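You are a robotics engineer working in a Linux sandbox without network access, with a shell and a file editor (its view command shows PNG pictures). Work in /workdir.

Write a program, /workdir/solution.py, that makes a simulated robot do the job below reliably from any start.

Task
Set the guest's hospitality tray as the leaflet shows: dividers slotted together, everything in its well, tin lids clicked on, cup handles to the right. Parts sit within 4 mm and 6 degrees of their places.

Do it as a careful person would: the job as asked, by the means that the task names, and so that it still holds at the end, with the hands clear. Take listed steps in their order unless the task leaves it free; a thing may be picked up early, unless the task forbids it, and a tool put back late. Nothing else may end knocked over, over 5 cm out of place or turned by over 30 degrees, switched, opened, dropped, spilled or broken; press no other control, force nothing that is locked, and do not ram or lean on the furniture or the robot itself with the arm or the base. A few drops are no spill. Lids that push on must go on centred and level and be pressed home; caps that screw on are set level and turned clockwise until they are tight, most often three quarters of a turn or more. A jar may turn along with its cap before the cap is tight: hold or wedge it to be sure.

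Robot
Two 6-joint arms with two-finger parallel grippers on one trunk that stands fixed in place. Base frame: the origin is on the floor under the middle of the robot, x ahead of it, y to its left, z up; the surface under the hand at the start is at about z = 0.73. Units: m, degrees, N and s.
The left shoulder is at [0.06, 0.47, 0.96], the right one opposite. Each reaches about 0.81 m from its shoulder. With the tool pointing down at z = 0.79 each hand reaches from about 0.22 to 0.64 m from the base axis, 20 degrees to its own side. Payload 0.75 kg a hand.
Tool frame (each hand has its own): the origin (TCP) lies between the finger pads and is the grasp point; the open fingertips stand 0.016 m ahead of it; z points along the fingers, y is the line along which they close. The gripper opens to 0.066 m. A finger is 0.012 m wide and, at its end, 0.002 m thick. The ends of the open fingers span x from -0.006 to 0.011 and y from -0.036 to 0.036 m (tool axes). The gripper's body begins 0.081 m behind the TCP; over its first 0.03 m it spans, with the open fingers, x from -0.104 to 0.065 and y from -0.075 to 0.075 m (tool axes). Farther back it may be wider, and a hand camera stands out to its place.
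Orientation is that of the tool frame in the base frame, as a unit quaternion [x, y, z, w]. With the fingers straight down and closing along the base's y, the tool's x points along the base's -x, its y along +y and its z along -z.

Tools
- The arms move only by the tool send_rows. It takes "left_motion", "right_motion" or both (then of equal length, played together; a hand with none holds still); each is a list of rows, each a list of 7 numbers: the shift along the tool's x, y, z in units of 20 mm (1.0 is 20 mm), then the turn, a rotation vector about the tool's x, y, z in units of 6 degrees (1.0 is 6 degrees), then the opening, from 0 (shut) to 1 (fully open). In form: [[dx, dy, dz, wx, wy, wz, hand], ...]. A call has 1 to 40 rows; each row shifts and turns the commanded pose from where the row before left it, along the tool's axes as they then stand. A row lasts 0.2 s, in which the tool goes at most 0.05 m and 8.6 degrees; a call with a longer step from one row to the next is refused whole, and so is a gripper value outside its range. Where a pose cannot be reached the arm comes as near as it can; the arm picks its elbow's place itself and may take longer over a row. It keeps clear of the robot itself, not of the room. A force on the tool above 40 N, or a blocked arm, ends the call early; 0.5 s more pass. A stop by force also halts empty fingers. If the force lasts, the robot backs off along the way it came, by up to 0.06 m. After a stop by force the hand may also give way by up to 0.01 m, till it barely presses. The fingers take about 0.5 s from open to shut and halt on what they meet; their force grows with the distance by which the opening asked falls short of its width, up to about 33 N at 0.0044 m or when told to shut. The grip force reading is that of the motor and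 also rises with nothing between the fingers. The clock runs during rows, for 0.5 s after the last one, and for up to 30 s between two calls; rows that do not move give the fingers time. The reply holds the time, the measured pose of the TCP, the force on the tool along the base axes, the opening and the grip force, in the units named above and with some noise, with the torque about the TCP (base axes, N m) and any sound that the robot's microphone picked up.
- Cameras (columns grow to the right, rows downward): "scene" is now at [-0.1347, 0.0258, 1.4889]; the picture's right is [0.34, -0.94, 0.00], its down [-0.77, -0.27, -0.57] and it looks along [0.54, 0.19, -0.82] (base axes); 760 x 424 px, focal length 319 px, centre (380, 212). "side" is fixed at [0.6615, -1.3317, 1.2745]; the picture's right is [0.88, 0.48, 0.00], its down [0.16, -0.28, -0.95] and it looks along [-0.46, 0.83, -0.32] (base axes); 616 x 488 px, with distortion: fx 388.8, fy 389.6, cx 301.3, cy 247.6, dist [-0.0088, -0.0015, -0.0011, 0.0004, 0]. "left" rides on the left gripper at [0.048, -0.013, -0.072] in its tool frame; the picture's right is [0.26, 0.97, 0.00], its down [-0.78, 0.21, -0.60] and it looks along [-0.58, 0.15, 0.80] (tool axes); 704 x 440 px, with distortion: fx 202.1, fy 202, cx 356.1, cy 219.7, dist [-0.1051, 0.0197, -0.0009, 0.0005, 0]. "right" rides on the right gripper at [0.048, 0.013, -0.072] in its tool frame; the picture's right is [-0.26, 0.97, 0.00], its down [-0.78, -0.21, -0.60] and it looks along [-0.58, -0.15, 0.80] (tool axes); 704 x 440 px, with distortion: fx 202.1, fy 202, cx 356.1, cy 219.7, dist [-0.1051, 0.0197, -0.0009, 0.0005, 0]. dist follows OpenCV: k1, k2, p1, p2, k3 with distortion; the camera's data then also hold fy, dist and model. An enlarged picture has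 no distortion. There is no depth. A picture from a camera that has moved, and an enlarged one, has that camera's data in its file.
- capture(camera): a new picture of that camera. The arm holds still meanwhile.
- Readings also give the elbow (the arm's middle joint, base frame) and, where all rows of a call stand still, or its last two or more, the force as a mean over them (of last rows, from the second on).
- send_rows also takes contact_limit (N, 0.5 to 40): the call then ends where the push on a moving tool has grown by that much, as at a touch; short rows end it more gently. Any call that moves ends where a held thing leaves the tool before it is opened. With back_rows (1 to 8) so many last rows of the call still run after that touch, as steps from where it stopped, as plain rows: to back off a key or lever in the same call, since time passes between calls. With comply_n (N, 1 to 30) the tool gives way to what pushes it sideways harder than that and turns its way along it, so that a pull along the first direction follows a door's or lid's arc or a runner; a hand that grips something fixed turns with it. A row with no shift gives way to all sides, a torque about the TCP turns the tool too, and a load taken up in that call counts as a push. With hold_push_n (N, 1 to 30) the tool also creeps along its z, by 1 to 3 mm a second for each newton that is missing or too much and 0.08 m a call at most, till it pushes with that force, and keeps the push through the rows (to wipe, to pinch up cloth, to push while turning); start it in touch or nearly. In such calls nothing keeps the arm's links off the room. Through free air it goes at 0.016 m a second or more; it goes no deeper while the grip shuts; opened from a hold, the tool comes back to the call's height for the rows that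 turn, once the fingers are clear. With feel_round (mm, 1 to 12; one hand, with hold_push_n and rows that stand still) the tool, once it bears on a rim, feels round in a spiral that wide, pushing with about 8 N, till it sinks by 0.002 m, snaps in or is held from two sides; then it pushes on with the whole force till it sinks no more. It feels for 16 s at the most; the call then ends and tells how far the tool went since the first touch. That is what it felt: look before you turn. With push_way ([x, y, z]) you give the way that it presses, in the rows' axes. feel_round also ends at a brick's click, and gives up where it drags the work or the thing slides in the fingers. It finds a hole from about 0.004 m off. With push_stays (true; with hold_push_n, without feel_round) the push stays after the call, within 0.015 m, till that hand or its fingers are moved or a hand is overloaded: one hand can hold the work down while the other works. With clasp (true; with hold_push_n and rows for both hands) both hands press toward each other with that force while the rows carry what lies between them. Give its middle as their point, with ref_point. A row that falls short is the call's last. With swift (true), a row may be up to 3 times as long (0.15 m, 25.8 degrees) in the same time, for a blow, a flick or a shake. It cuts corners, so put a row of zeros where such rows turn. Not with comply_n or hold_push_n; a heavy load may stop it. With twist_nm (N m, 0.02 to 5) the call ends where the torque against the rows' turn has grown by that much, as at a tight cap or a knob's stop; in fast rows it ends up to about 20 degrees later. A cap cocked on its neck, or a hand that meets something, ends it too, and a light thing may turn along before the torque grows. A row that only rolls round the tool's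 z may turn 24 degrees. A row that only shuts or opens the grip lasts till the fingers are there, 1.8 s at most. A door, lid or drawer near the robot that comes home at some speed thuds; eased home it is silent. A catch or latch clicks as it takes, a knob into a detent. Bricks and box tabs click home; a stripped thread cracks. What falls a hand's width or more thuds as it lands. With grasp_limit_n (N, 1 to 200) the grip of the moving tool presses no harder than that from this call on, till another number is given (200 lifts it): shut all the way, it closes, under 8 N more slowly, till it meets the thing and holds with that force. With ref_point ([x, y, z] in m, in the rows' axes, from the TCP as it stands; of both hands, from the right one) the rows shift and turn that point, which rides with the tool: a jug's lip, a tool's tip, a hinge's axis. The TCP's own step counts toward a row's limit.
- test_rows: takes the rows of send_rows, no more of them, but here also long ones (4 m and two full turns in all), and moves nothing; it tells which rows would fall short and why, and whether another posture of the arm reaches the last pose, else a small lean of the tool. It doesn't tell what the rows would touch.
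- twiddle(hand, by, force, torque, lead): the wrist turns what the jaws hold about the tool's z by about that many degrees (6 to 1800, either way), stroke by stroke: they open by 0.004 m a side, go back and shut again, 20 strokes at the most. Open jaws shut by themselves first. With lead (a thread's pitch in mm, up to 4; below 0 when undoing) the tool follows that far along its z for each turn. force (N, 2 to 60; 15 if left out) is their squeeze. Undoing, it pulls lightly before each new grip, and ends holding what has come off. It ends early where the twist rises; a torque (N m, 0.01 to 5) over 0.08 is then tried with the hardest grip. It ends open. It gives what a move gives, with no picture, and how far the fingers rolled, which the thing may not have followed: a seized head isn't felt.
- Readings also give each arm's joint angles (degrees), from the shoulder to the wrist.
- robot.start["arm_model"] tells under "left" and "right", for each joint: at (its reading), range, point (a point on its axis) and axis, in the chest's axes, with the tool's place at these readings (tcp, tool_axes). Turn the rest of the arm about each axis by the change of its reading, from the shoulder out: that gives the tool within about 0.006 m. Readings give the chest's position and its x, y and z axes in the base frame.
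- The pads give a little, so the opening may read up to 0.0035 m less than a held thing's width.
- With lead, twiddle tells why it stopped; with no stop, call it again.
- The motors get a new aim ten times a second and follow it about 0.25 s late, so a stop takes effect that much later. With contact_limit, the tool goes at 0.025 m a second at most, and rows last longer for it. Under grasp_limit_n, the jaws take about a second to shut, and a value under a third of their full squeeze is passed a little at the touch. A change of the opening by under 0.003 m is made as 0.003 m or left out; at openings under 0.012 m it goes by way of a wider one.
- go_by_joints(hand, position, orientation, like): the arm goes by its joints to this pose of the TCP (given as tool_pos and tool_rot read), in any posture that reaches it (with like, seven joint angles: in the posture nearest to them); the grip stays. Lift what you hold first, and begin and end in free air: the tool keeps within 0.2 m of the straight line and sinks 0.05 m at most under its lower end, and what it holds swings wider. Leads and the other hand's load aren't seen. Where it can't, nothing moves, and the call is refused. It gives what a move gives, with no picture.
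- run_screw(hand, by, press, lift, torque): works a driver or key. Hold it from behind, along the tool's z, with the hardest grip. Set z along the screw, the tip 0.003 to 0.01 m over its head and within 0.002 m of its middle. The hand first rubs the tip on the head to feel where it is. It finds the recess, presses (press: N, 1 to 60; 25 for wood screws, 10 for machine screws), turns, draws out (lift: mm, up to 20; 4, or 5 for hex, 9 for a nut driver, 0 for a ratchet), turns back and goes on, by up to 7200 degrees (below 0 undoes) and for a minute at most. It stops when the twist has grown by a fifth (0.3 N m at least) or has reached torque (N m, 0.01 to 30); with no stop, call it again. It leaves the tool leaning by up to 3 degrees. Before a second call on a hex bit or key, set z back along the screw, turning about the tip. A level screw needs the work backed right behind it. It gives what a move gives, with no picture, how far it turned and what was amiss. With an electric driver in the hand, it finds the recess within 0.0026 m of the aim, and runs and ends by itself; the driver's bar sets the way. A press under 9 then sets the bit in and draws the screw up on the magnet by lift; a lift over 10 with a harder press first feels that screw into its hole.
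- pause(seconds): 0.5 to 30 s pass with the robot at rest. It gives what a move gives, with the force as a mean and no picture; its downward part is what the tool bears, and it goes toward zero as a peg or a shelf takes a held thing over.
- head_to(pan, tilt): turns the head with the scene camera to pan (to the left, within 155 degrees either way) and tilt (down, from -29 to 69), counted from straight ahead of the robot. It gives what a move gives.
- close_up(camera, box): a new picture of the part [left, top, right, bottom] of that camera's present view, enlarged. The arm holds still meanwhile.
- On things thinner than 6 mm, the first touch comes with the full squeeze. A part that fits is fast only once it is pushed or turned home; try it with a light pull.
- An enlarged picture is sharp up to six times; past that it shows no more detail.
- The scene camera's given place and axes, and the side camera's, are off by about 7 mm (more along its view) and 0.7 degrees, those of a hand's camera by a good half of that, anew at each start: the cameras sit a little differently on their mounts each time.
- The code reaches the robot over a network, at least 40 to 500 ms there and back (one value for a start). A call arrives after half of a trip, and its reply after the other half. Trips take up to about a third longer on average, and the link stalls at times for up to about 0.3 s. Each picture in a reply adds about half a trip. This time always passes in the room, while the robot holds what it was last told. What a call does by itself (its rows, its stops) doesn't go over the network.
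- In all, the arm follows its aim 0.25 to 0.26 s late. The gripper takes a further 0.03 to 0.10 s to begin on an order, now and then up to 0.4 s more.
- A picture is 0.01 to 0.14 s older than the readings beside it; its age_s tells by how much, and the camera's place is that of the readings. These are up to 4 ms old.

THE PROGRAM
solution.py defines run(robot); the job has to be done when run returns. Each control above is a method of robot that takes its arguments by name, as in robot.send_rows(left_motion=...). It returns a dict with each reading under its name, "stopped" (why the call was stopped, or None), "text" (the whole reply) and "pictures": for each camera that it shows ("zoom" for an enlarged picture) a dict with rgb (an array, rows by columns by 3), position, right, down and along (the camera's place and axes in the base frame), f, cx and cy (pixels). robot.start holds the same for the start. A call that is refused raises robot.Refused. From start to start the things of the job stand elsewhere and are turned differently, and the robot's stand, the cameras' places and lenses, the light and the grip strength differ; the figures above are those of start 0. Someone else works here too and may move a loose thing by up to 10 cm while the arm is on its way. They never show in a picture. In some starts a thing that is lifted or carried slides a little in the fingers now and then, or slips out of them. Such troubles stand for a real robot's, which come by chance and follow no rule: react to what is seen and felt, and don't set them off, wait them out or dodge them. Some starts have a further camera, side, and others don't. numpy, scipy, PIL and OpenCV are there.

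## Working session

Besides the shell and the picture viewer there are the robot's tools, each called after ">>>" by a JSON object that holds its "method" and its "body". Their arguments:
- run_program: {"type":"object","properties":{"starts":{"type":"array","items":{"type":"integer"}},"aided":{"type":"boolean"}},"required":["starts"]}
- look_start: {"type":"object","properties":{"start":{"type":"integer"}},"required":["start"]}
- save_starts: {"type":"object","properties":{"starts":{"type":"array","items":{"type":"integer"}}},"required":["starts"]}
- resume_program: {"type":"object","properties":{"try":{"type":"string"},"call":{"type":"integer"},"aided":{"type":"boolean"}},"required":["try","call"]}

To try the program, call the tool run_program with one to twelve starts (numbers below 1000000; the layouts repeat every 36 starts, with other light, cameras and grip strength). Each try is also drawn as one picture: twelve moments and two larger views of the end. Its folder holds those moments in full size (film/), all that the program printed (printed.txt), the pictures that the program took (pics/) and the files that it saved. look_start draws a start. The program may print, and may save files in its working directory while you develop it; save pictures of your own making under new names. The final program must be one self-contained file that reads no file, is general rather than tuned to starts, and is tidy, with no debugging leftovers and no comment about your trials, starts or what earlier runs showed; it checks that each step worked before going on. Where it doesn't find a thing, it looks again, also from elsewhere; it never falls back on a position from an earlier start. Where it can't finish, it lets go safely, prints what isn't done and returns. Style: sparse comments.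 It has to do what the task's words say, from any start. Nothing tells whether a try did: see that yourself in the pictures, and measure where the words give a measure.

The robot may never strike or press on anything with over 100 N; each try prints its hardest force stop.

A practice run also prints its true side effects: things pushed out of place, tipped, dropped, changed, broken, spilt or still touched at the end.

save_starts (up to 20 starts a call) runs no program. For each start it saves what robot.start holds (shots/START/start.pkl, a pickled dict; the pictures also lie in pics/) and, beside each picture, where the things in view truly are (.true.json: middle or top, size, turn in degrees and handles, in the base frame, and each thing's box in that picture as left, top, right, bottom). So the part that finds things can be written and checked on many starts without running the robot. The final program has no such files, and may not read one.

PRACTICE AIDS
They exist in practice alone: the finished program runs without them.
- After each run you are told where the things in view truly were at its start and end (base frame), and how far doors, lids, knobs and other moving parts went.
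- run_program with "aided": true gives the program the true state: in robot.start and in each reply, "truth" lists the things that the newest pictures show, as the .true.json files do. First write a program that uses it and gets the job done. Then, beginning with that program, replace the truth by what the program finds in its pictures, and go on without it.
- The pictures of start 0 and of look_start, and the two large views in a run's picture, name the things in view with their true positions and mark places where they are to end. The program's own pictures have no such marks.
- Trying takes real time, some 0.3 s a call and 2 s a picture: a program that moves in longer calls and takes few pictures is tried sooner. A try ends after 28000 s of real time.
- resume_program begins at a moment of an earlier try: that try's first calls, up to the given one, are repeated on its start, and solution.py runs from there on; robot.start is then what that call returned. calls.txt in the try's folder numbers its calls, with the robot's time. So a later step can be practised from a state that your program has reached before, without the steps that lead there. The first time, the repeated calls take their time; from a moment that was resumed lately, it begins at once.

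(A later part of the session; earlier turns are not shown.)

```bash
cd /workdir && cat src/40_arm*
```

```text
class Trouble(Exception):
    """A step did not work; the state of the job has to be looked at again."""


def turn_z(a):
    c, s, o = np.cos(a), np.sin(a), np.zeros_like(a)
    return np.moveaxis(np.array([[c, -s, o], [s, c, o], [o, o, o + 1]]), (0, 1), (-2, -1))


def turn_y(a):
    c, s, o = np.cos(a), np.sin(a), np.zeros_like(a)
    return np.moveaxis(np.array([[c, o, s], [o, o + 1, o], [-s, o, c]]), (0, 1), (-2, -1))


def hand_down(yaw, lean=0.0):
    """The tool pointing down, leaning by so much towards the side away from its camera, which is the side of yaw."""
    return rot((0, 0, yaw)) @ rot((0, np.pi - lean, 0))


class Chain:
    """Kinematics in plain angles: waist, shoulder from upright, elbow from straight, and the wrist's roll, pitch, roll."""

    USED = [0, 1, 3, 4, 5, 6]

    def __init__(self, model, chest):
        at, limits = (np.radians(model[k])[self.USED] for k in ("at", "range"))
        points, axes = np.array(model["point"])[self.USED] + chest, unit(np.array(model["axis"])[self.USED])
        T = pose(np.add(model["tcp"], chest), square(np.array(model["tool_axes"]).T))

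        def off_axis(p, i):
            return norm(np.cross(p - points[i], axes[i]))

        self.base = np.r_[points[0, :2], points[1, 2]]
        self.upper, self.hand = off_axis(self.base, 2), off_axis(T[:3, 3], 4)
        self.fore = off_axis(T[:3, 3] - self.hand * T[:3, 2], 2)
        self.reach, self.roll = self.upper + self.fore, 0.0
        q = self.solve(T)
        self.sign = np.sign((self.forward(q)[1][3:].T * axes).sum(1))
        self.zero = at - self.sign * q
        self.low, self.high = np.sort((limits - self.zero[:, None]) * self.sign[:, None]).T
        self.roll = (self.low[5] + self.high[5]) / 2

    def forward(self, q):
        """The tool's pose and its Jacobian."""
        R, p, origins, axes = np.eye(3), self.base, [], []
        for a, k, length in zip(q, (2, 1, 1, 2, 1, 2), (0, self.upper, self.fore, 0, self.hand, 0)):
            origins.append(p)
            axes.append(R[:, k])
            R = R @ rot(np.eye(3)[k] * a)
            p = p + R[:, 2] * length
        return pose(p, R), np.vstack([np.cross(axes, p - np.array(origins)).T, np.array(axes).T])

    def links(self, q):
        """The elbow's and the wrist's places and the tool's pose, for one set of angles or many."""
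        R = turn_z(q[..., 0]) @ turn_y(q[..., 1])
        elbow = self.base + R[..., 2] * self.upper
        R = R @ turn_y(q[..., 2])
        wrist = elbow + R[..., 2] * self.fore
        T = np.zeros(q.shape[:-1] + (4, 4))
        T[..., :3, :3] = R @ turn_z(q[..., 3]) @ turn_y(q[..., 4]) @ turn_z(q[..., 5])
        T[..., :3, 3], T[..., 3, 3] = wrist + T[..., :3, 2] * self.hand, 1
        return elbow, wrist, T

    def solve(self, T):
        """Joint angles for one pose or many; the elbow comes out straight where the pose is too far."""
        w = T[..., :3, 3] - self.hand * T[..., :3, 2] - self.base
        far = np.linalg.norm(w, axis=-1)
        waist = np.arctan2(w[..., 1], w[..., 0])
        elbow = np.arccos(np.clip((far ** 2 - self.upper ** 2 - self.fore ** 2) / (2 * self.upper * self.fore), -1, 1))
        shoulder = np.arccos(w[..., 2] / far) - np.arctan2(self.fore * np.sin(elbow), self.upper + self.fore * np.cos(elbow))
        R = np.swapaxes(turn_z(waist) @ turn_y(shoulder + elbow), -1, -2) @ T[..., :3, :3]
        roll = self.roll + wrap(np.arctan2(R[..., 2, 1], -R[..., 2, 0]) - self.roll)
        return np.stack([waist, shoulder, elbow, np.arctan2(R[..., 1, 2], R[..., 0, 2]), np.arccos(np.clip(R[..., 2, 2], -1, 1)), roll], -1)

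    def room(self, q):
        """How far, in radians, the angles keep from their limits, a straight or folded elbow and a straight wrist."""
        to_limits = np.minimum(q - self.low, self.high - q).min(-1) - 1.5 * DEG
        return np.minimum.reduce([to_limits, q[..., 2] - 14 * DEG, 136 * DEG - q[..., 2], q[..., 4] - 14 * DEG, 100 * DEG - np.abs(q[..., 3])])

    def levers(self, q):
        """Gravity's lever about each joint."""
        fore = self.fore * np.sin(q[..., 1] + q[..., 2])
        hand = self.hand / 2 * np.sin(q[..., 1] + q[..., 2] + q[..., 4])
        return np.stack([0 * fore, self.upper * np.sin(q[..., 1]) + fore + hand, fore + hand, 0 * fore, hand, 0 * fore], -1)


class Play:
    """How far a joint's aim has to lead it before friction lets it turn; it is learnt as the arm moves.

    Each joint has a dead band with a middle and a half width. Both have a fixed part, a part that grows with
    gravity's lever, and a part that holds only nearby."""

    GUESS = np.array([[0, 0, 0.19, 0], [-1.4, -3, 1.2, 1.6], [-0.37, -1, 0.5, 0.8], [0, 0, 0.17, 0], [-0.05, 0, 0.28, 0], [0, 0, 0.22, 0]]) * DEG
    DOUBT = np.array([[0.05, 0, 0.1, 0], [0.4, 1.5, 0.4, 1], [0.3, 1.5, 0.2, 1], [0.05, 0, 0.1, 0], [0.1, 1, 0.1, 0.5], [0.05, 0, 0.1, 0]]) * DEG
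    NEARBY = np.array([[0.02, 0.02], [0.1, 0.08], [0.08, 0.07], [0.03, 0.03], [0.04, 0.04], [0.02, 0.02]]) * DEG
    NOISE = np.array([0.05, 0.1, 0.18, 0.1, 0.17, 0.15]) * DEG

    def __init__(self, chain):
        self.chain, self.x = chain, np.c_[self.GUESS, np.zeros((6, 2))]
        self.P = np.array([np.diag(row ** 2) for row in np.c_[self.DOUBT, self.NEARBY]])

    def terms(self, q, way):
        lever, way = self.chain.levers(q) - (0, 0.5, 0.3, 0, 0, 0), way * np.ones(6)
        return np.stack([np.ones(6), lever, way, way * lever, np.ones(6), way], -1)

    def lead(self, q, way):
        return q + (self.terms(q, way) * self.x).sum(1)

    def fade(self, keep):
        self.x[:, 4:] *= keep
        self.P[:, 4:] *= keep
        self.P[:, :, 4:] *= keep
        self.P[:, [4, 5], [4, 5]] += (1 - keep ** 2) * self.NEARBY ** 2

    def learn(self, start, q, aim, way):
        """Takes in where the joints came to rest after they were sent these ways."""
        miss = aim - self.lead(q, way)
        stuck = (q - start) * way < 0.02 * DEG
        for j in np.flatnonzero((way != 0) & ~(stuck & (miss * way < 0))):
            H = self.terms(q, way)[j]
            S = H @ self.P[j] @ H + self.NOISE[j] ** 2
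            K = self.P[j] @ H / S
            self.x[j] += K * np.clip(miss[j], -3 * np.sqrt(S), 3 * np.sqrt(S))
            self.P[j] -= np.outer(K, K) * S


class Arm:
    """One arm. It learns from its camera where its hand truly is, and makes up for the friction of its joints."""

    # Unknowns: joint offsets, sag, the world's shift, the hand's shift on the wrist, and an error that holds only nearby.
    OFFSET, SAG, WORLD, WRIST, NEARBY = (slice(6 * i, 6 * i + 6) for i in range(5))
    NEARBY_COV = spread(0.35, 0.1)
    STIFFNESS = np.array([90.0, 200.0, 200.0, 25.0, 70.0, 8.0])
    SCATTER = np.array([0.07, 0.1, 0.15, 0.1, 0.09, 0.09]) * DEG

    def __init__(self, link, name):
        self.link, self.name = link, name
        start = link.robot.start
        self.chain = Chain(start["arm_model"][name], np.array(start["chest position"]))
        self.x = np.zeros(30)
        self.P = block_diag(np.diag((np.array([1.2, 0.7, 0.7, 2.8, 2.0, 2.8]) * DEG) ** 2), np.eye(6) * (1.5 * DEG) ** 2,
                            spread(7, np.array([0.15, 0.15, 0.8])), spread(0.4, 0.4), self.NEARBY_COV)
        self.q = self.angles(start)
        self.play, self.aim, self.opening = Play(self.chain), None, 1.0
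        self.held, self.hold, self.hold_cov = None, None, None
        self.mount, self.lens = None, None

    @property
    def width(self):
        return self.link.state[self.name + "_gripper_width"]

    @property
    def force(self):
        return np.array(self.link.state[self.name + "_wrist_force"])

    @property
    def pose(self):
        return self.truly(self.q)

    def angles(self, state):
        q = (np.radians(state[self.name + "_joint angles"])[Chain.USED] - self.chain.zero) * self.chain.sign
        read = pose(state[self.name + "_tool_pos"], Rotation.from_quat(state[self.name + "_tool_rot"]).as_matrix())
        T, J = self.chain.forward(q)
        w = np.array([20000, 20000, 20000, 1700, 1700, 1700])
        return q + np.linalg.lstsq(np.vstack([J * w[:, None], 2000 * np.eye(6)]), np.r_[gap(read, T) * w, np.zeros(6)], rcond=None)[0]

    def moved_to(self, q):
        far = norm((q - self.q) * (0.5, 0.5, 0.4, 0.2, 0.2, 0.05))
        keep = np.exp(-far / 0.08)
        self.play.fade(np.exp(-far / 0.1))
        self.x[self.NEARBY] *= keep
        self.P[self.NEARBY] *= keep
        self.P[:, self.NEARBY] *= keep
        self.P[self.NEARBY, self.NEARBY] += (1 - keep ** 2) * self.NEARBY_COV
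        self.q = q

    def frames(self):
        world = pose(MIDDLE) @ nudge(np.eye(4), self.x[self.WORLD]) @ pose(-MIDDLE)
        return world, nudge(np.eye(4), self.x[self.WRIST])

    def truly(self, q):
        world, wrist = self.frames()
        T = world @ self.chain.links(q + self.x[self.OFFSET] + self.x[self.SAG] * self.chain.levers(q))[2] @ wrist
        T[..., :3, 3] += self.x[self.NEARBY][:3]
        T[..., :3, :3] = rot(self.x[self.NEARBY][3:]) @ T[..., :3, :3]
        return T

    def joints(self, T):
        """The readings at which the hand is truly at T (one pose or many)."""
        world, wrist = self.frames()
        T = np.array(T, float)
        T[..., :3, 3] -= self.x[self.NEARBY][:3]
        T[..., :3, :3] = rot(-self.x[self.NEARBY][3:]) @ T[..., :3, :3]
        q = self.chain.solve(inv(world) @ T @ inv(wrist)) - self.x[self.OFFSET]
        return q - self.x[self.SAG] * self.chain.levers(q - self.x[self.SAG] * self.chain.levers(q))

    def room(self, q):
        return np.minimum(self.chain.room(q), q[..., 2] + self.x[2] - 14 * DEG)

    def within_reach(self, T):
        """Joint angles for poses, each drawn towards the shoulder as far as it must be."""
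        inward = unit((self.chain.base - T[:, :3, 3] + self.chain.hand * T[:, :3, 2]) * (1, 1, 0))
        tries = np.repeat(T[:, None], 60, 1)
        tries[..., :3, 3] += inward[:, None] * (np.arange(60) * 2 * MM)[:, None]
        q = self.joints(tries)
        return q[np.arange(len(T)), np.minimum(self.room(q), -1e-9).argmax(1)]

    def sensitivity(self):
        """How the hand's pose changes with the unknowns."""
        T, J = self.chain.forward(self.q + self.x[self.OFFSET])
        return np.hstack([J, J * self.chain.levers(self.q), carry(T[:3, 3] - MIDDLE), block_diag(T[:3, :3], T[:3, :3]), np.eye(6)])

    def learn(self, H, S, fit, seen):
        """Takes in that a thing, expected with covariance S, was seen shifted by `seen`."""
        K = self.P @ H.T @ np.linalg.inv(S)
        self.x = self.x + K @ seen
        self.P = self.P - K @ (S - fit.cov) @ K.T

    @contextlib.contextmanager
    def strained(self):
        """While the arm bears on something it bends, and what its camera shows then holds only for that moment."""
        x, P = self.x.copy(), self.P.copy()
        self.P[self.NEARBY, self.NEARBY] += spread(np.array([1, 1, 2]), 0.3)
        try:
            yield
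        finally:
            self.x, self.P = x, P

    def move(self, name, **arguments):
        reply = self.link.call(name, **arguments)
        if reply["stopped"]:
            self.aim = None
            raise Trouble(f"the {self.name} arm was stopped: {reply['stopped']}")

    def rows(self, aims, **options):
        """Moves the commanded pose through these joint angles, one row each where the step allows it."""
        rows, at = [], self.chain.forward(self.q if self.aim is None else self.aim)[0]
        for q in aims:
            d = gap(self.chain.forward(q)[0], at)
            n = int(max(norm(d[:3]) / 0.045, norm(d[3:]) / (8 * DEG))) + 1
            for _ in range(n):
                rows.append([*(at[:3, :3].T @ d[:3] / n / 0.02), *(at[:3, :3].T @ d[3:] / n / (6 * DEG)), self.opening])
                at = nudge(at, d / n)
        for i in range(0, len(rows), 40):
            self.move("send_rows", **{self.name + "_motion": np.array(rows[i:i + 40]).tolist()}, **options)
        self.aim = aims[-1]

    def go(self, aim):
        """Sets the joints' aims exactly; for short ways only."""
        aim = np.clip(aim, self.chain.low + 0.05 * DEG, self.chain.high - 0.05 * DEG)
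        aim[2] = max(aim[2], 4 * DEG)
        T, like = self.chain.forward(aim)[0], np.insert(np.degrees(self.chain.zero + self.chain.sign * aim), 2, 0)
        try:
            self.move("go_by_joints", hand=self.name, position=T[:3, 3].tolist(), like=like.tolist(),
                      orientation=Rotation.from_matrix(T[:3, :3]).as_quat().tolist())
            self.aim = aim
        except self.link.robot.Refused:
            self.rows([aim])

    def relax(self):
        self.go(self.play.lead(self.q, 0))

    def step(self, q, free=True):
        """A short move to joint angles. The play is taken up first, so that the joints start together."""
        way = np.sign(q - self.q) * (np.abs(q - self.q) > 0.02 * DEG)
        ready, centre = self.play.lead(self.q, way), self.play.lead(self.q, 0)
        if self.aim is None or ((ready - self.aim) * way > np.array([0.5, 0.5, 0.5, 0.7, 0.7, 0.5]) * DEG).any():
            self.go(ready - np.minimum(np.abs(ready - centre), 0.25 * DEG) * way)
        start = self.q
        self.go(self.play.lead(q, way))
        if free:
            self.play.learn(start, self.q, self.aim, way)

    def sweep(self, path):
        """Takes the joints through a path, one row for each of its points."""
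        if self.aim is None:
            self.relax()
        ways = np.tanh(np.diff(np.vstack([self.q, path]), axis=0) / (0.04 * DEG))
        if len(path) > 1:
            self.rows([self.play.lead(q, way) for q, way in zip(path[:-1], ways)])
        self.step(path[-1])

    def straight(self, T, stride=0.012, free=True):
        start = self.pose
        d = gap(T, start)
        n = int(max(norm(d[:3]) / stride, norm(d[3:]) / (5 * DEG))) + 1
        for k in range(1, n + 1):
            self.step(self.within_reach(nudge(start, d * k / n)[None])[0], free)

    def correction(self, T, point, allowed):
        """The joints' step towards T. It uses only joints that do more good than their own scatter does harm.

        The miss is measured at `point`, a frame in the tool, against what is allowed there (mm and degrees)."""
        now = self.pose
        at = now @ point
        W = block_diag(at[:3, :3].T, at[:3, :3].T) / (np.array(allowed) * np.repeat([MM, DEG], 3))[:, None]
        miss = W @ gap(T @ point, at)
        J = W @ carry(at[:3, 3] - now[:3, 3]) @ self.chain.forward(self.q + self.x[self.OFFSET])[1]
        harm = ((J * self.SCATTER) ** 2).sum(0)
        best, step = miss @ miss, np.zeros(6)
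        for subset in range(1, 64):
            use = (subset >> np.arange(6) & 1).astype(bool)
            d = np.linalg.solve(J[:, use].T @ J[:, use] + np.eye(use.sum()) * 10, J[:, use].T @ miss)
            cost = norm(miss - J[:, use] @ d) ** 2 + 0.7 * harm[use].sum()
            if cost < best:
                best, step = cost, np.zeros(6)
                step[use] = d
        return step, norm(miss)

    def settle(self, T, point, allowed, tries=5):
        for _ in range(tries):
            step, miss = self.correction(T, point, allowed)
            if miss < 1.3 or not step.any():
                break
            self.step(self.q + step)

    def grip(self, width, force=None):
        """Sets the fingers while the arm rests."""
        self.opening = float(np.clip(width / SPAN, 0, 1))
        rows = [[0, 0, 0, 0, 0, 0, self.opening]] * (6 if force else 2)
        self.link.call("send_rows", **{self.name + "_motion": rows}, **({"grasp_limit_n": force} if force else {}))

    def push(self, force):
        """Bears down with a force, by aiming each joint ahead as far as its spring needs."""
        twist = self.chain.forward(self.q)[1][2] * -force
        self.go(self.play.lead(self.q, np.tanh(twist / 0.3)) + twist / self.STIFFNESS)

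    def picture(self):
        """A picture of the hand's camera, with the fingers marked as blind. The first ones show where the camera sits."""
        view = View(self.link.call("capture", camera=self.name)["pictures"][self.name])
        if self.mount is None:
            told = inv(self.chain.forward(self.q)[0]) @ view.told
            fit = locate(Fingers(self.width), np.eye(4), spread(np.array([3.5, 3.5, 5]), 0.35), [(view, told, None)], keep=5)
            if not fit.good(0.7):
                raise Trouble(f"the {self.name} camera does not show its fingers")
            self.mount, self.lens = inv(fit.T) @ told, view
        return self.blinded(view)

    def enlarged(self, points, margin=8):
        """A close-up of these points."""
        uv = self.lens.pixels(apply(inv(self.pose @ self.mount), points))
        zoom = View(self.link.call("close_up", camera=self.name, box=self.lens.box(uv, margin))["pictures"]["zoom"])
        return self.blinded(zoom)

    def blinded(self, view):
        view.T = self.pose @ self.mount
        for hull in Fingers(self.width).hulls:
            view.cover(view.blind, apply(inv(self.mount), hull), view.f[0] / 50)
        return view


class Link:
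    """The way to the robot; it keeps the newest readings."""

    def __init__(self, robot):
        self.robot, self.state, self.arms = robot, robot.start, []
        self.arms = [Arm(self, name) for name in ("left", "right")]

    def call(self, name, **arguments):
        reply = getattr(self.robot, name)(**arguments)
        if "left_tool_pos" in reply:
            self.state = reply
            for arm in self.arms:
                arm.moved_to(arm.angles(reply))
        return reply

    def panorama(self, points, f=1280):
        """Close-ups of the scene camera, joined into one sharp picture that shows these points."""
        whole = self.call("capture", camera="scene")["pictures"]["scene"]
        view = View(whole)
        size, k = np.array([view.w, view.h]), f / view.f[0]
        tile = np.rint(size / k).astype(int)
        uv = view.project(points)
        count = np.ceil(np.ptp(uv, axis=0) / (tile - 2) - 0.1).clip(1, size // tile).astype(int)
        span = count * (tile - 2) + 2
        corner = np.clip((uv.min(0) + uv.max(0) - span) / 2, 0, size - span).astype(int)
        centre = (view.c + 0.5 - corner) * k
        rgb = np.zeros((int(span[1] * k), int(span[0] * k), 3), np.uint8)
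        for at in np.ndindex(*count):
            low = corner + np.array(at) * (tile - 2)
            part = View(self.call("close_up", camera="scene", box=[*low.tolist(), *(low + tile).tolist()])["pictures"]["zoom"])
            M = np.c_[np.diag(f / part.f), centre - 0.5 - part.c * f / part.f]
            shown = cv2.warpAffine(np.ones((part.h, part.w), np.uint8), M, rgb.shape[1::-1], flags=cv2.INTER_NEAREST) > 0
            rgb[shown] = cv2.warpAffine(part.rgb, M, rgb.shape[1::-1], flags=cv2.INTER_CUBIC, borderMode=cv2.BORDER_REPLICATE)[shown]
        return View(dict(whole, rgb=rgb, f=f, fy=f, cx=centre[0], cy=centre[1], dist=None))
```

```bash
cd /workdir && cat src/50_find* src/70_world*
```

```text
AREA = np.array([(0.2, -0.66), (0.84, 0.72)])


def tint(rgb):
    """Colour without brightness: red against green, and both against blue."""
    rgb = np.asarray(rgb, np.float32)
    r, g, b = np.moveaxis(rgb, -1, 0)
    return np.stack([r - g, (r + g) / 2 - b], -1) / (rgb.max(-1)[..., None] + 10)


class Overhead:
    """A picture redrawn as from above; it is true for what lies at height z."""

    def __init__(self, view, z, cell, area=AREA):
        self.origin, self.cell = area[0], cell
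        X, Y = np.meshgrid(*(np.arange(a, b, cell) for a, b in area.T), indexing="ij")
        P = apply(inv(view.T), np.stack([X, Y, 0 * X + z], -1))
        uv = view.pixels(P)
        self.seen = view.clear(uv) & (P[..., 2] > 0.02)
        blur = max(0.3, 0.35 * cell * view.f[0] / (view.T[2, 3] - z) * 0.7)
        self.rgb = cv2.remap(cv2.GaussianBlur(view.rgb, (0, 0), blur), uv.astype(np.float32), None, cv2.INTER_LINEAR, borderMode=cv2.BORDER_REPLICATE)

    def grain(self):
        """The edges' directions, as two layers: the cosine and the sine of twice their angle."""
        x = np.sqrt(self.rgb.astype(np.float32) + 6) * 16
        x = cv2.GaussianBlur(cv2.transform(x, np.array([[0.33, 0.4, 0.27], [0.9, -0.9, 0], [0.4, 0.4, -0.8]], np.float32)), (0, 0), 0.7)
        gx, gy = (cv2.Scharr(x, cv2.CV_32F, *d, scale=1 / 32) for d in ((0, 1), (1, 0)))
        xx, xy, yy = ((a * b).sum(-1) for a, b in ((gx, gx), (gx, gy), (gy, gy)))
        scale = self.seen / (xx + yy + 12)
        return [((yy - xx) * scale).astype(np.float32), (-2 * xy * scale).astype(np.float32)]

    def response(self, layer, P, weights):
        n = int(np.abs(P[:, :2]).max() / self.cell) + 2
        kernel = np.zeros((2 * n + 1,) * 2, np.float32)
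        np.add.at(kernel, tuple(np.rint(P[:, :2] / self.cell).astype(int).T + n), weights)
        return cv2.filter2D(layer, -1, kernel, borderType=cv2.BORDER_CONSTANT)

    def edge_response(self, grain, P, t):
        a = 2 * np.arctan2(t[:, 1], t[:, 0])
        return self.response(grain[0], P, np.cos(a) / len(a)) + self.response(grain[1], P, np.sin(a) / len(a))

    def peaks(self, score, yaws, count, apart, least):
        """The best places (x, y, yaw) of score(yaw), a map like this one."""
        best, way = np.full(self.seen.shape, -9, np.float32), np.zeros(self.seen.shape)
        for yaw in yaws:
            s = score(yaw)
            way[s > best] = yaw
            best = np.maximum(best, s)
        found = []
        while len(found) < count and best.max() > least:
            i, j = np.unravel_index(best.argmax(), best.shape)
            found.append((*(self.origin + np.array([i, j]) * self.cell), way[i, j]))
            cv2.circle(best, (int(j), int(i)), int(apart / self.cell), -9, -1)
        return found


def patch(x0, x1, y0, y1, weight):
    """Rows of x, y and weight that fill a rectangle given in mm."""
    P = np.array([(x, y) for x in np.arange(x0, x1, 1.9) for y in np.arange(y0, y1, 1.9)]) * MM
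    return np.c_[P, np.full(len(P), weight / len(P))]


def stencil_peaks(top, layer, stencil, yaws, count):
    layer = (layer * top.seen).astype(np.float32)
    return top.peaks(lambda yaw: top.response(layer, stencil[:, :2] @ turn_z(yaw)[:2, :2].T, stencil[:, 2]), yaws, count, 0.03, 0.2)


def masked(view, C, shape, T, others, margin=0.012):
    """A sight of the part of a picture around a shape, with what the other things hide of it blanked out."""
    seen = apply(inv(C) @ T, shape.skin)
    far = max(np.median(seen[:, 2]), 0.05)
    part = view.part(seen[seen[:, 2] > min(0.01, seen[:, 2].max() - 1e-6)], 10 + margin * view.f[0] / far)
    mask = part.blind.copy()
    for other_shape, other in others:
        for hull in other_shape.hulls:
            P = apply(inv(C) @ other, hull)
            part.cover(mask, P, 1.5 + 0.0012 * view.f[0] / max(np.median(P[:, 2]), 0.05))
    return part, C, mask


def in_front(things, thing, eye):
    """The things that may hide this one from the eye."""
    def far(t):
        return norm(t.middle[:2] - eye[:2])

    def before(t):
        if thing.kind.name == "tray" or t.kind.name == "tray":
            return t.kind.name != "tray"
        for a, b, sign in ((t, thing, 1), (thing, t, -1)):
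            if isinstance(a.shape, Divider) and not isinstance(b.shape, Divider):
                return sign * np.prod(apply(inv(a.T), [eye, b.middle])[:, 1]) < 0
        if norm(t.middle[:2] - thing.middle[:2]) < 0.015:
            return t.middle[2] > thing.middle[2]
        return far(t) < far(thing) or isinstance(t.shape, Divider)

    return [(t.shape, t.T) for t in things if t is not thing and before(t)]


def colour_error(thing, view, C, mask):
    """How far the colour that a thing shows is from that of its kind."""
    eye = apply(inv(thing.T), C[:3, 3]) / MM
    P = ring(*thing.kind.ring, 2.0)[0]
    uv = view.pixels(apply(inv(C) @ thing.T, P[~thing.shape.hides(P, eye)] * MM))
    u, v = np.rint(uv[view.clear(uv, mask)]).astype(int).T
    if len(u) < 4:
        return 1.0
    rgb = view.rgb[v, u]
    dull = thing.kind.colour == WHITE and np.median(rgb) < 0.9 * np.median(view.rgb)
    return float(np.percentile(np.linalg.norm(tint(rgb) - thing.kind.colour, axis=1), 40)) + dull


def face_handle(cup, view, C, mask):
    """Turns a cup to where the picture shows its handle."""
    def support(yaw):
        T = inv(C) @ cup.T @ flat(0, 0, 0, yaw)
        P, t = cup.shape.handle(inv(T)[:3, 3] / MM, 1.5)
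        uv, ahead = (view.pixels(apply(T, Q * MM)) for Q in (P, P + 0.1 * t))
        ok = view.clear(uv, mask)
        if not ok.any():
            return 0.0
        offset, weight = view.edges(uv[ok], unit(ahead - uv)[ok, ::-1] * (-1, 1), 2)
        return (weight * np.exp(-offset ** 2 / 2)).sum() / (ok.sum() + 12)

    cup.T = cup.T @ flat(0, 0, 0, max(np.arange(0, 360, 2) * DEG, key=support))


def find_tray(view, things):
    """The tray's best fit anywhere in a picture."""
    top = Overhead(view, TABLE + RIM * MM, 3 * MM)
    grain = [cv2.GaussianBlur(layer, (0, 0), 1.0) for layer in top.grain()]
    rim = [(x * (OUTER[0] - 3), y * (OUTER[1] - 3), 0) for x, y in ((-1, -1), (1, -1), (1, 1), (-1, 1))]
    P, t = joined([line(rim[i - 1], rim[i], 2) for i in range(4)])
    shape, fits = KINDS["tray"].shape, []
    for x, y, yaw in top.peaks(lambda a: top.edge_response(grain, P @ turn_z(a).T * MM, t @ turn_z(a).T), np.arange(0, 180, 2) * DEG, 4, 0.025, 0.1):
        sight = masked(view, view.T, shape, flat(x, y, TABLE, yaw), [], 0.03)
        for T in (flat(x, y, TABLE, yaw), flat(x, y, TABLE, yaw + np.pi)):
            mask = masked(view, view.T, shape, T, [(t.shape, T @ t.seat) for t in things if t.seat is not None], 0.03)[2]
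            fits.append(locate(shape, T, spread(np.array([7, 7, 8]), np.array([0.7, 0.7, 1.5])), [(sight[0], view.T, mask if mask.shape == sight[2].shape else None)]))
        if any(fit.good(0.7) for fit in fits):
            break
    return max(fits, key=lambda fit: fit.match, default=None)


def find_leaflet(view):
    """The leaflet's pose, if the picture shows it."""
    top, sheet = Overhead(view, TABLE, 4 * MM, AREA + ((0, 0), (0.06, 0))), Sheet()
    light = cv2.morphologyEx(top.rgb.min(-1), cv2.MORPH_CLOSE, np.ones((3, 3), np.uint8))
    ground, paper = np.percentile(light[top.seen], (50, 96))
    half = sheet.half / MM
    stencil = np.vstack([patch(1, 20, -half, half, 1), patch(-20, -1, -half, half, -1)] +
                        [patch(0, 70, s * (half + d) - 7, s * (half + d) + 7, w) for s in (-1, 1) for d, w in ((-7, 0.3), (14, -0.3))])
    fits = []
    for x, y, yaw in stencil_peaks(top, np.clip((light - ground) / max(paper - ground, 1), 0, 1), stencil, np.arange(-30, 31, 1.5) * DEG, 3):
        T = flat(x, y, TABLE, yaw) @ pose(R=rot((0, sheet.lean, 0)))
        fits.append(locate(sheet, T, spread(np.array([8, 8, 1]), np.array([0.2, 2, 1.5])), [masked(view, view.T, sheet, T, [], 0.03)]))
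    best = max(fits, key=lambda fit: fit.match, default=None)
    return best.T if best and best.good(0.45) else None


def find_divider(kind, view, things):
    """A divider that stands in its holder; which way round it stands is only a guess."""
    rest = copy.copy(view)
    rest.blind = view.blind.copy()
    for thing in things:
        rest.cover(rest.blind, apply(inv(view.T) @ thing.T, thing.shape.skin))
    top = Overhead(rest, TABLE + 0.036, 2 * MM)
    wood = np.exp(-(np.linalg.norm(tint(top.rgb) - WOOD, axis=-1) / 0.22) ** 4)
    half = kind.shape.radius / MM
    stencil = np.vstack([patch(-half, half, -2, 2, 1)] + [patch(-half, half, s * 48 - 4, s * 48 + 4, -0.4) for s in (-1, 1)] +
                        [patch(s * (half + d) - 10, s * (half + d) + 10, -3, 3, w) for s in (-1, 1) for d, w in ((-10, 0.2), (14, -0.4))])
    shape, best = Divider(2 * half, kind.shape.slot, kind.shape.slot_up, HOLDERS[kind.name]), None
    for x, y, yaw in stencil_peaks(top, wood, stencil, np.arange(-45, 135, 2) * DEG, 4):
        for turn in (0, np.pi):
            thing = Thing(kind, flat(x, y, TABLE + 0.004, yaw + turn), spread(np.array([8, 8, 0.7]), np.array([0.3, 0.3, 1.5])), shape)
            fit = locate(shape, thing.T, thing.cov, [masked(view, view.T, shape, thing.T, in_front(things, thing, view.T[:3, 3]), 0.025)])
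            if fit.good(0.55, 120) and (best is None or fit.match > best[0]):
                best = fit.match, Thing(kind, fit.T, spread(np.array([2, 2, 1]), np.array([1, 0.3, 0.5])), shape)


def find_round(view, wanted, things, area=AREA, least=0.6):
    """Finds the wanted kinds of round things where they stand upright on the table, beside the things already known."""
    wanted, things, found, trials = list(wanted), list(things), [], []
    eye, cov = view.T[:3, 3], spread(np.array([2.5, 2.5, 0.7]), np.array([0.3, 0.3, 1]))
    for shape in dict.fromkeys(kind.shape for kind in wanted):
        r, z = shape.circles[-1][:2]
        top = Overhead(view, TABLE + z * MM, 1.3 * MM, area)
        P, t = joined([ring(c[0], 0, 1.0)[:2] for c in shape.circles if c[1] == z and c[0] > 9])
        grain = [cv2.GaussianBlur(layer, (0, 0), 0.6) for layer in top.grain()]
        for x, y, _ in top.peaks(lambda yaw: top.edge_response(grain, P * MM, t), [0], 14, 0.012, 0.15):
            trials += [Thing(kind, flat(x, y, TABLE), cov) for kind in dict.fromkeys(wanted) if kind.shape is shape]

    def rated(trial):
        sight = masked(view, view.T, trial.shape, trial.T, in_front(things, trial, eye))
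        error = colour_error(trial, *sight)
        if error > 0.5:
            return 0.0
        body = BODIES.get(trial.shape, trial.shape)
        fit = refine(body, trial.T, trial.T, cov, [sight], (4, 3, 2))
        trial.T, trial.sight = fit.T, sight
        return fit.match * min(1, fit.count / 30) - 1.5 * max(0, colour_error(trial, *sight) - 0.2)

    def free(trial):
        return not any(overlap(trial, other) for other in things)

    for _ in range(2):
        scores = [(rated(trial), i) for i, trial in enumerate(trials) if trial.kind in wanted and free(trial)]
        for score, i in sorted(scores, reverse=True):
            trial = trials[i]
            if score > least and trial.kind in wanted and free(trial) and (not found or rated(trial) > least):
                if trial.shape is CUP:
                    face_handle(trial, *trial.sight)
                trial.cov, trial.sight = spread(np.array([1.5, 1.5, 0.7]), np.array([0.3, 0.3, 8])), None
                wanted.remove(trial.kind)
                things.append(trial)
                found.append(trial)
    return found


def overlap(thing, other):
    """Whether a round thing would stand where another thing is."""
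    x, y, _ = np.abs(apply(inv(other.T), thing.middle)) / MM
    r = thing.shape.radius / MM - 3
    if other.kind.name == "tray":
        return x < OUTER[0] + r and y < OUTER[1] + r
    if isinstance(other.shape, Divider):
        return x < other.shape.radius / MM + r and y < r
    return np.hypot(x, y) < other.shape.radius / MM + r


class Slot:
    """A place in the tray, or on the part in another slot. `depth` is how far its part goes down once it enters."""

    def __init__(self, name, x, y, z, depth, yaw=0.0, base=None):
        self.kind, self.seat, self.depth = KINDS[name], flat(x * MM, y * MM, z * MM, yaw), depth * MM
        self.base, self.thing, self.on_tray = base, None, z > 1
        self.hides = 0 if self.kind.shape is LID or not self.on_tray else (FOAM - FLOOR) * MM if name in HOLDERS else self.depth

    def holds(self, T):
        """Whether a part at T, in the tray's frame, sits here."""
        miss = np.abs(gap(T, self.seat))
        return norm(miss[:2]) < 3.2 * MM and miss[2] < 2.6 * MM and tilt_of(T) < 4 * DEG and (self.kind.round or miss[5] < 4 * DEG)


def leaflet_order():
    slots = [Slot("long divider", 0, CROSSING[1], FLOOR, POSTS - FLOOR), Slot("short divider", CROSSING[0], 0, FLOOR, 34, 90 * DEG)]
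    for name in ("strong capsule", "mild capsule"):
        slots += [Slot(name, x, y, FOAM, BLOCK[1][2] - FOAM) for x, y, _ in WELLS[name]]

    def wells(*names):
        return [Slot(name, x, y, FLOOR, FOAM - FLOOR) for name in names for x, y, _ in WELLS[name]]

    def on(base, name, z, depth):
        return Slot(name, *base.seat[:2, 3] / MM, FLOOR + z, depth, base=base)

    green, red, bowl = jars = wells("green tin", "red tin", "sugar bowl")
    lids = [on(green, "green lid", 50.5, 9.5), on(red, "red lid", 50.5, 9.5), on(bowl, "sugar lid", 39.4, 6.3)]
    saucers = wells("saucer")[::-1]
    return slots + wells("milk") + jars + lids + saucers + [on(saucer, "cup", 7.7, 4) for saucer in saucers] + wells("bottle")[::-1]


def turned(cov, R):
    return block_diag(R, R) @ cov @ block_diag(R, R).T


class World:
    """What is known of the things, and the looking that keeps it true."""

    def __init__(self, link):
        self.link, self.slots = link, leaflet_order()
        self.things, self.fixtures, self.tray, self.head = [], {}, None, None

    def obstacles(self, *without):
        held = [arm.held for arm in self.link.arms]
        return Obstacles([t for t in self.things if t not in without and t not in held], self.fixtures.values())

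    def goal(self, slot):
        T = self.tray.T @ slot.seat
        if slot.base:
            T[:2, 3] = apply(slot.base.thing.T, slot.seat[:3, 3] - slot.base.seat[:3, 3])[:2]
        return T

    def follow_tray(self):
        for thing in self.things:
            if thing.seat is not None:
                thing.T = self.tray.T @ thing.seat

    def sights(self, thing, views, C, cov):
        margin = min(0.05, 0.004 + 3 * np.sqrt(np.diag(cov)[:3].max()) + 2 * thing.shape.size * np.sqrt(np.diag(cov)[3:5].max()))
        others = in_front(self.things, thing, C[:3, 3])
        return [masked(view, C, thing.shape, thing.T, others, margin) for view in views]

    def observe(self, arm, thing, views, least=0.5):
        """Fits a standing thing in a hand's pictures; what differs from the forecast corrects both the thing and the arm."""
        H = -carry(thing.T[:3, 3] - arm.pose[:3, 3]) @ arm.sensitivity()
        S = H @ arm.P @ H.T + thing.cov
        fit = locate(thing.shape.sunk_to(thing.hidden), thing.T, S, self.sights(thing, views, arm.pose @ arm.mount, S))
        if not fit.good(least):
            return False
        seen, share = gap(fit.T, thing.T), thing.cov @ np.linalg.inv(S)
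        arm.learn(H, S, fit, seen)
        thing.T = nudge(thing.T, share @ seen)
        thing.cov = thing.cov - share @ (S - fit.cov) @ share.T + spread(np.array([0.1, 0.1, 0.05]), np.array([0.01, 0.01, 0.02]))
        if thing.seat is not None:
            thing.seat = inv(self.tray.T) @ thing.T
        self.follow_tray()
        if arm.held:
            arm.held.T = arm.pose @ arm.hold
        return True

    def observe_widely(self, arm, thing, views, least=0.5):
        if self.observe(arm, thing, views, least):
            return True
        cov, thing.cov = thing.cov, thing.cov + spread(np.array([6, 6, 0.5]), np.array([0.3, 0.3, 2]))
        if self.observe(arm, thing, views, least + 0.1):
            return True
        thing.cov = cov
        return False

    def observe_hold(self, arm, views):
        """Measures how the held thing sits in the fingers, where it may have slid or pivoted."""
        thing, T = arm.held, arm.pose
        thing.T = T @ arm.hold
        about_pads = carry(arm.hold[:3, 3] - PAD)
        for shift, turn, least in (((0.5, 0.15, 0.5), (0.3, 1, 0.2), 0.62), ((4, 0.6, 4), (2, 10, 2), 0.5)):
            cov = turned(arm.hold_cov + about_pads @ spread(np.array(shift), np.array(turn)) @ about_pads.T, T[:3, :3])
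            fit = locate(thing.shape.sunk_to(thing.hidden), thing.T, cov, self.sights(thing, views, T @ arm.mount, cov))
            if fit.good(least):
                thing.T, arm.hold, arm.hold_cov = fit.T, inv(T) @ fit.T, turned(fit.cov, T[:3, :3].T)
                return True
        return False

    def overview(self, points):
        view = self.link.panorama(points)
        view.T = view.told if self.head is None else self.head
        return view

    def survey(self):
        """Finds the tray and the loose things with the head's camera. The arms have to be out of the way."""
        (x0, y0), (x1, y1) = AREA
        view = self.overview(np.array([(x, y, z) for y in (y0, y1) for x, z in ((x0 + 0.03, TABLE), (x1, TABLE + 0.15))]))
        fit = find_tray(view, self.things)
        if fit is None or not fit.good(0.5, 300):
            raise Trouble("the tray is not to be seen")
        if self.head is None:
            # The tray lies level on the table, which tells how the camera truly sits.
            level = pose(view.T[:3, 3], flat(0, 0, 0, yaw_of(fit.T))[:3, :3] @ fit.T[:3, :3].T) @ pose(-view.T[:3, 3])
            level = raised(level, TABLE - (level @ fit.T)[2, 3])
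            self.head = view.T = level @ view.T
            fit.T = level @ fit.T
            self.tray = Thing(KINDS["tray"], fit.T, None)
        self.tray.T, self.tray.cov = flat(*fit.T[:2, 3], TABLE, yaw_of(fit.T)), spread(np.array([0.4, 0.4, 0.1]), np.array([0.03, 0.03, 0.08]))
        held = [arm.held for arm in self.link.arms]
        self.things = [self.tray] + [t for t in self.things if t.seat is not None or t in held]
        self.follow_tray()
        if "leaflet" not in self.fixtures:
            T = find_leaflet(view)
            if T is not None:
                T = flat(*T[:2, 3], TABLE, yaw_of(T)) @ pose(R=rot((0, 24 * DEG, 0)))
                self.fixtures["leaflet"] = T, np.array([0, -Sheet.half, 0]), np.array([0.12, Sheet.half, Sheet.height])
        self.things += find_round(view, [kind for kind in self.missing() if kind.ring], self.things)
        for kind in self.missing():
            divider = kind.name in HOLDERS and find_divider(kind, view, self.things)
            if divider:
                self.things.append(divider)
                x, y, z = np.array(HOLDERS[kind.name]) * MM
                self.fixtures.setdefault(kind.name, (divider.T, np.array([-x / 2, -y / 2, -0.004]), np.array([x / 2, y / 2, z - 0.003])))
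        return view

    def missing(self):
        kinds = [slot.kind for slot in self.slots]
        for thing in self.things:
            if thing.kind in kinds:
                kinds.remove(thing.kind)
        return kinds
```

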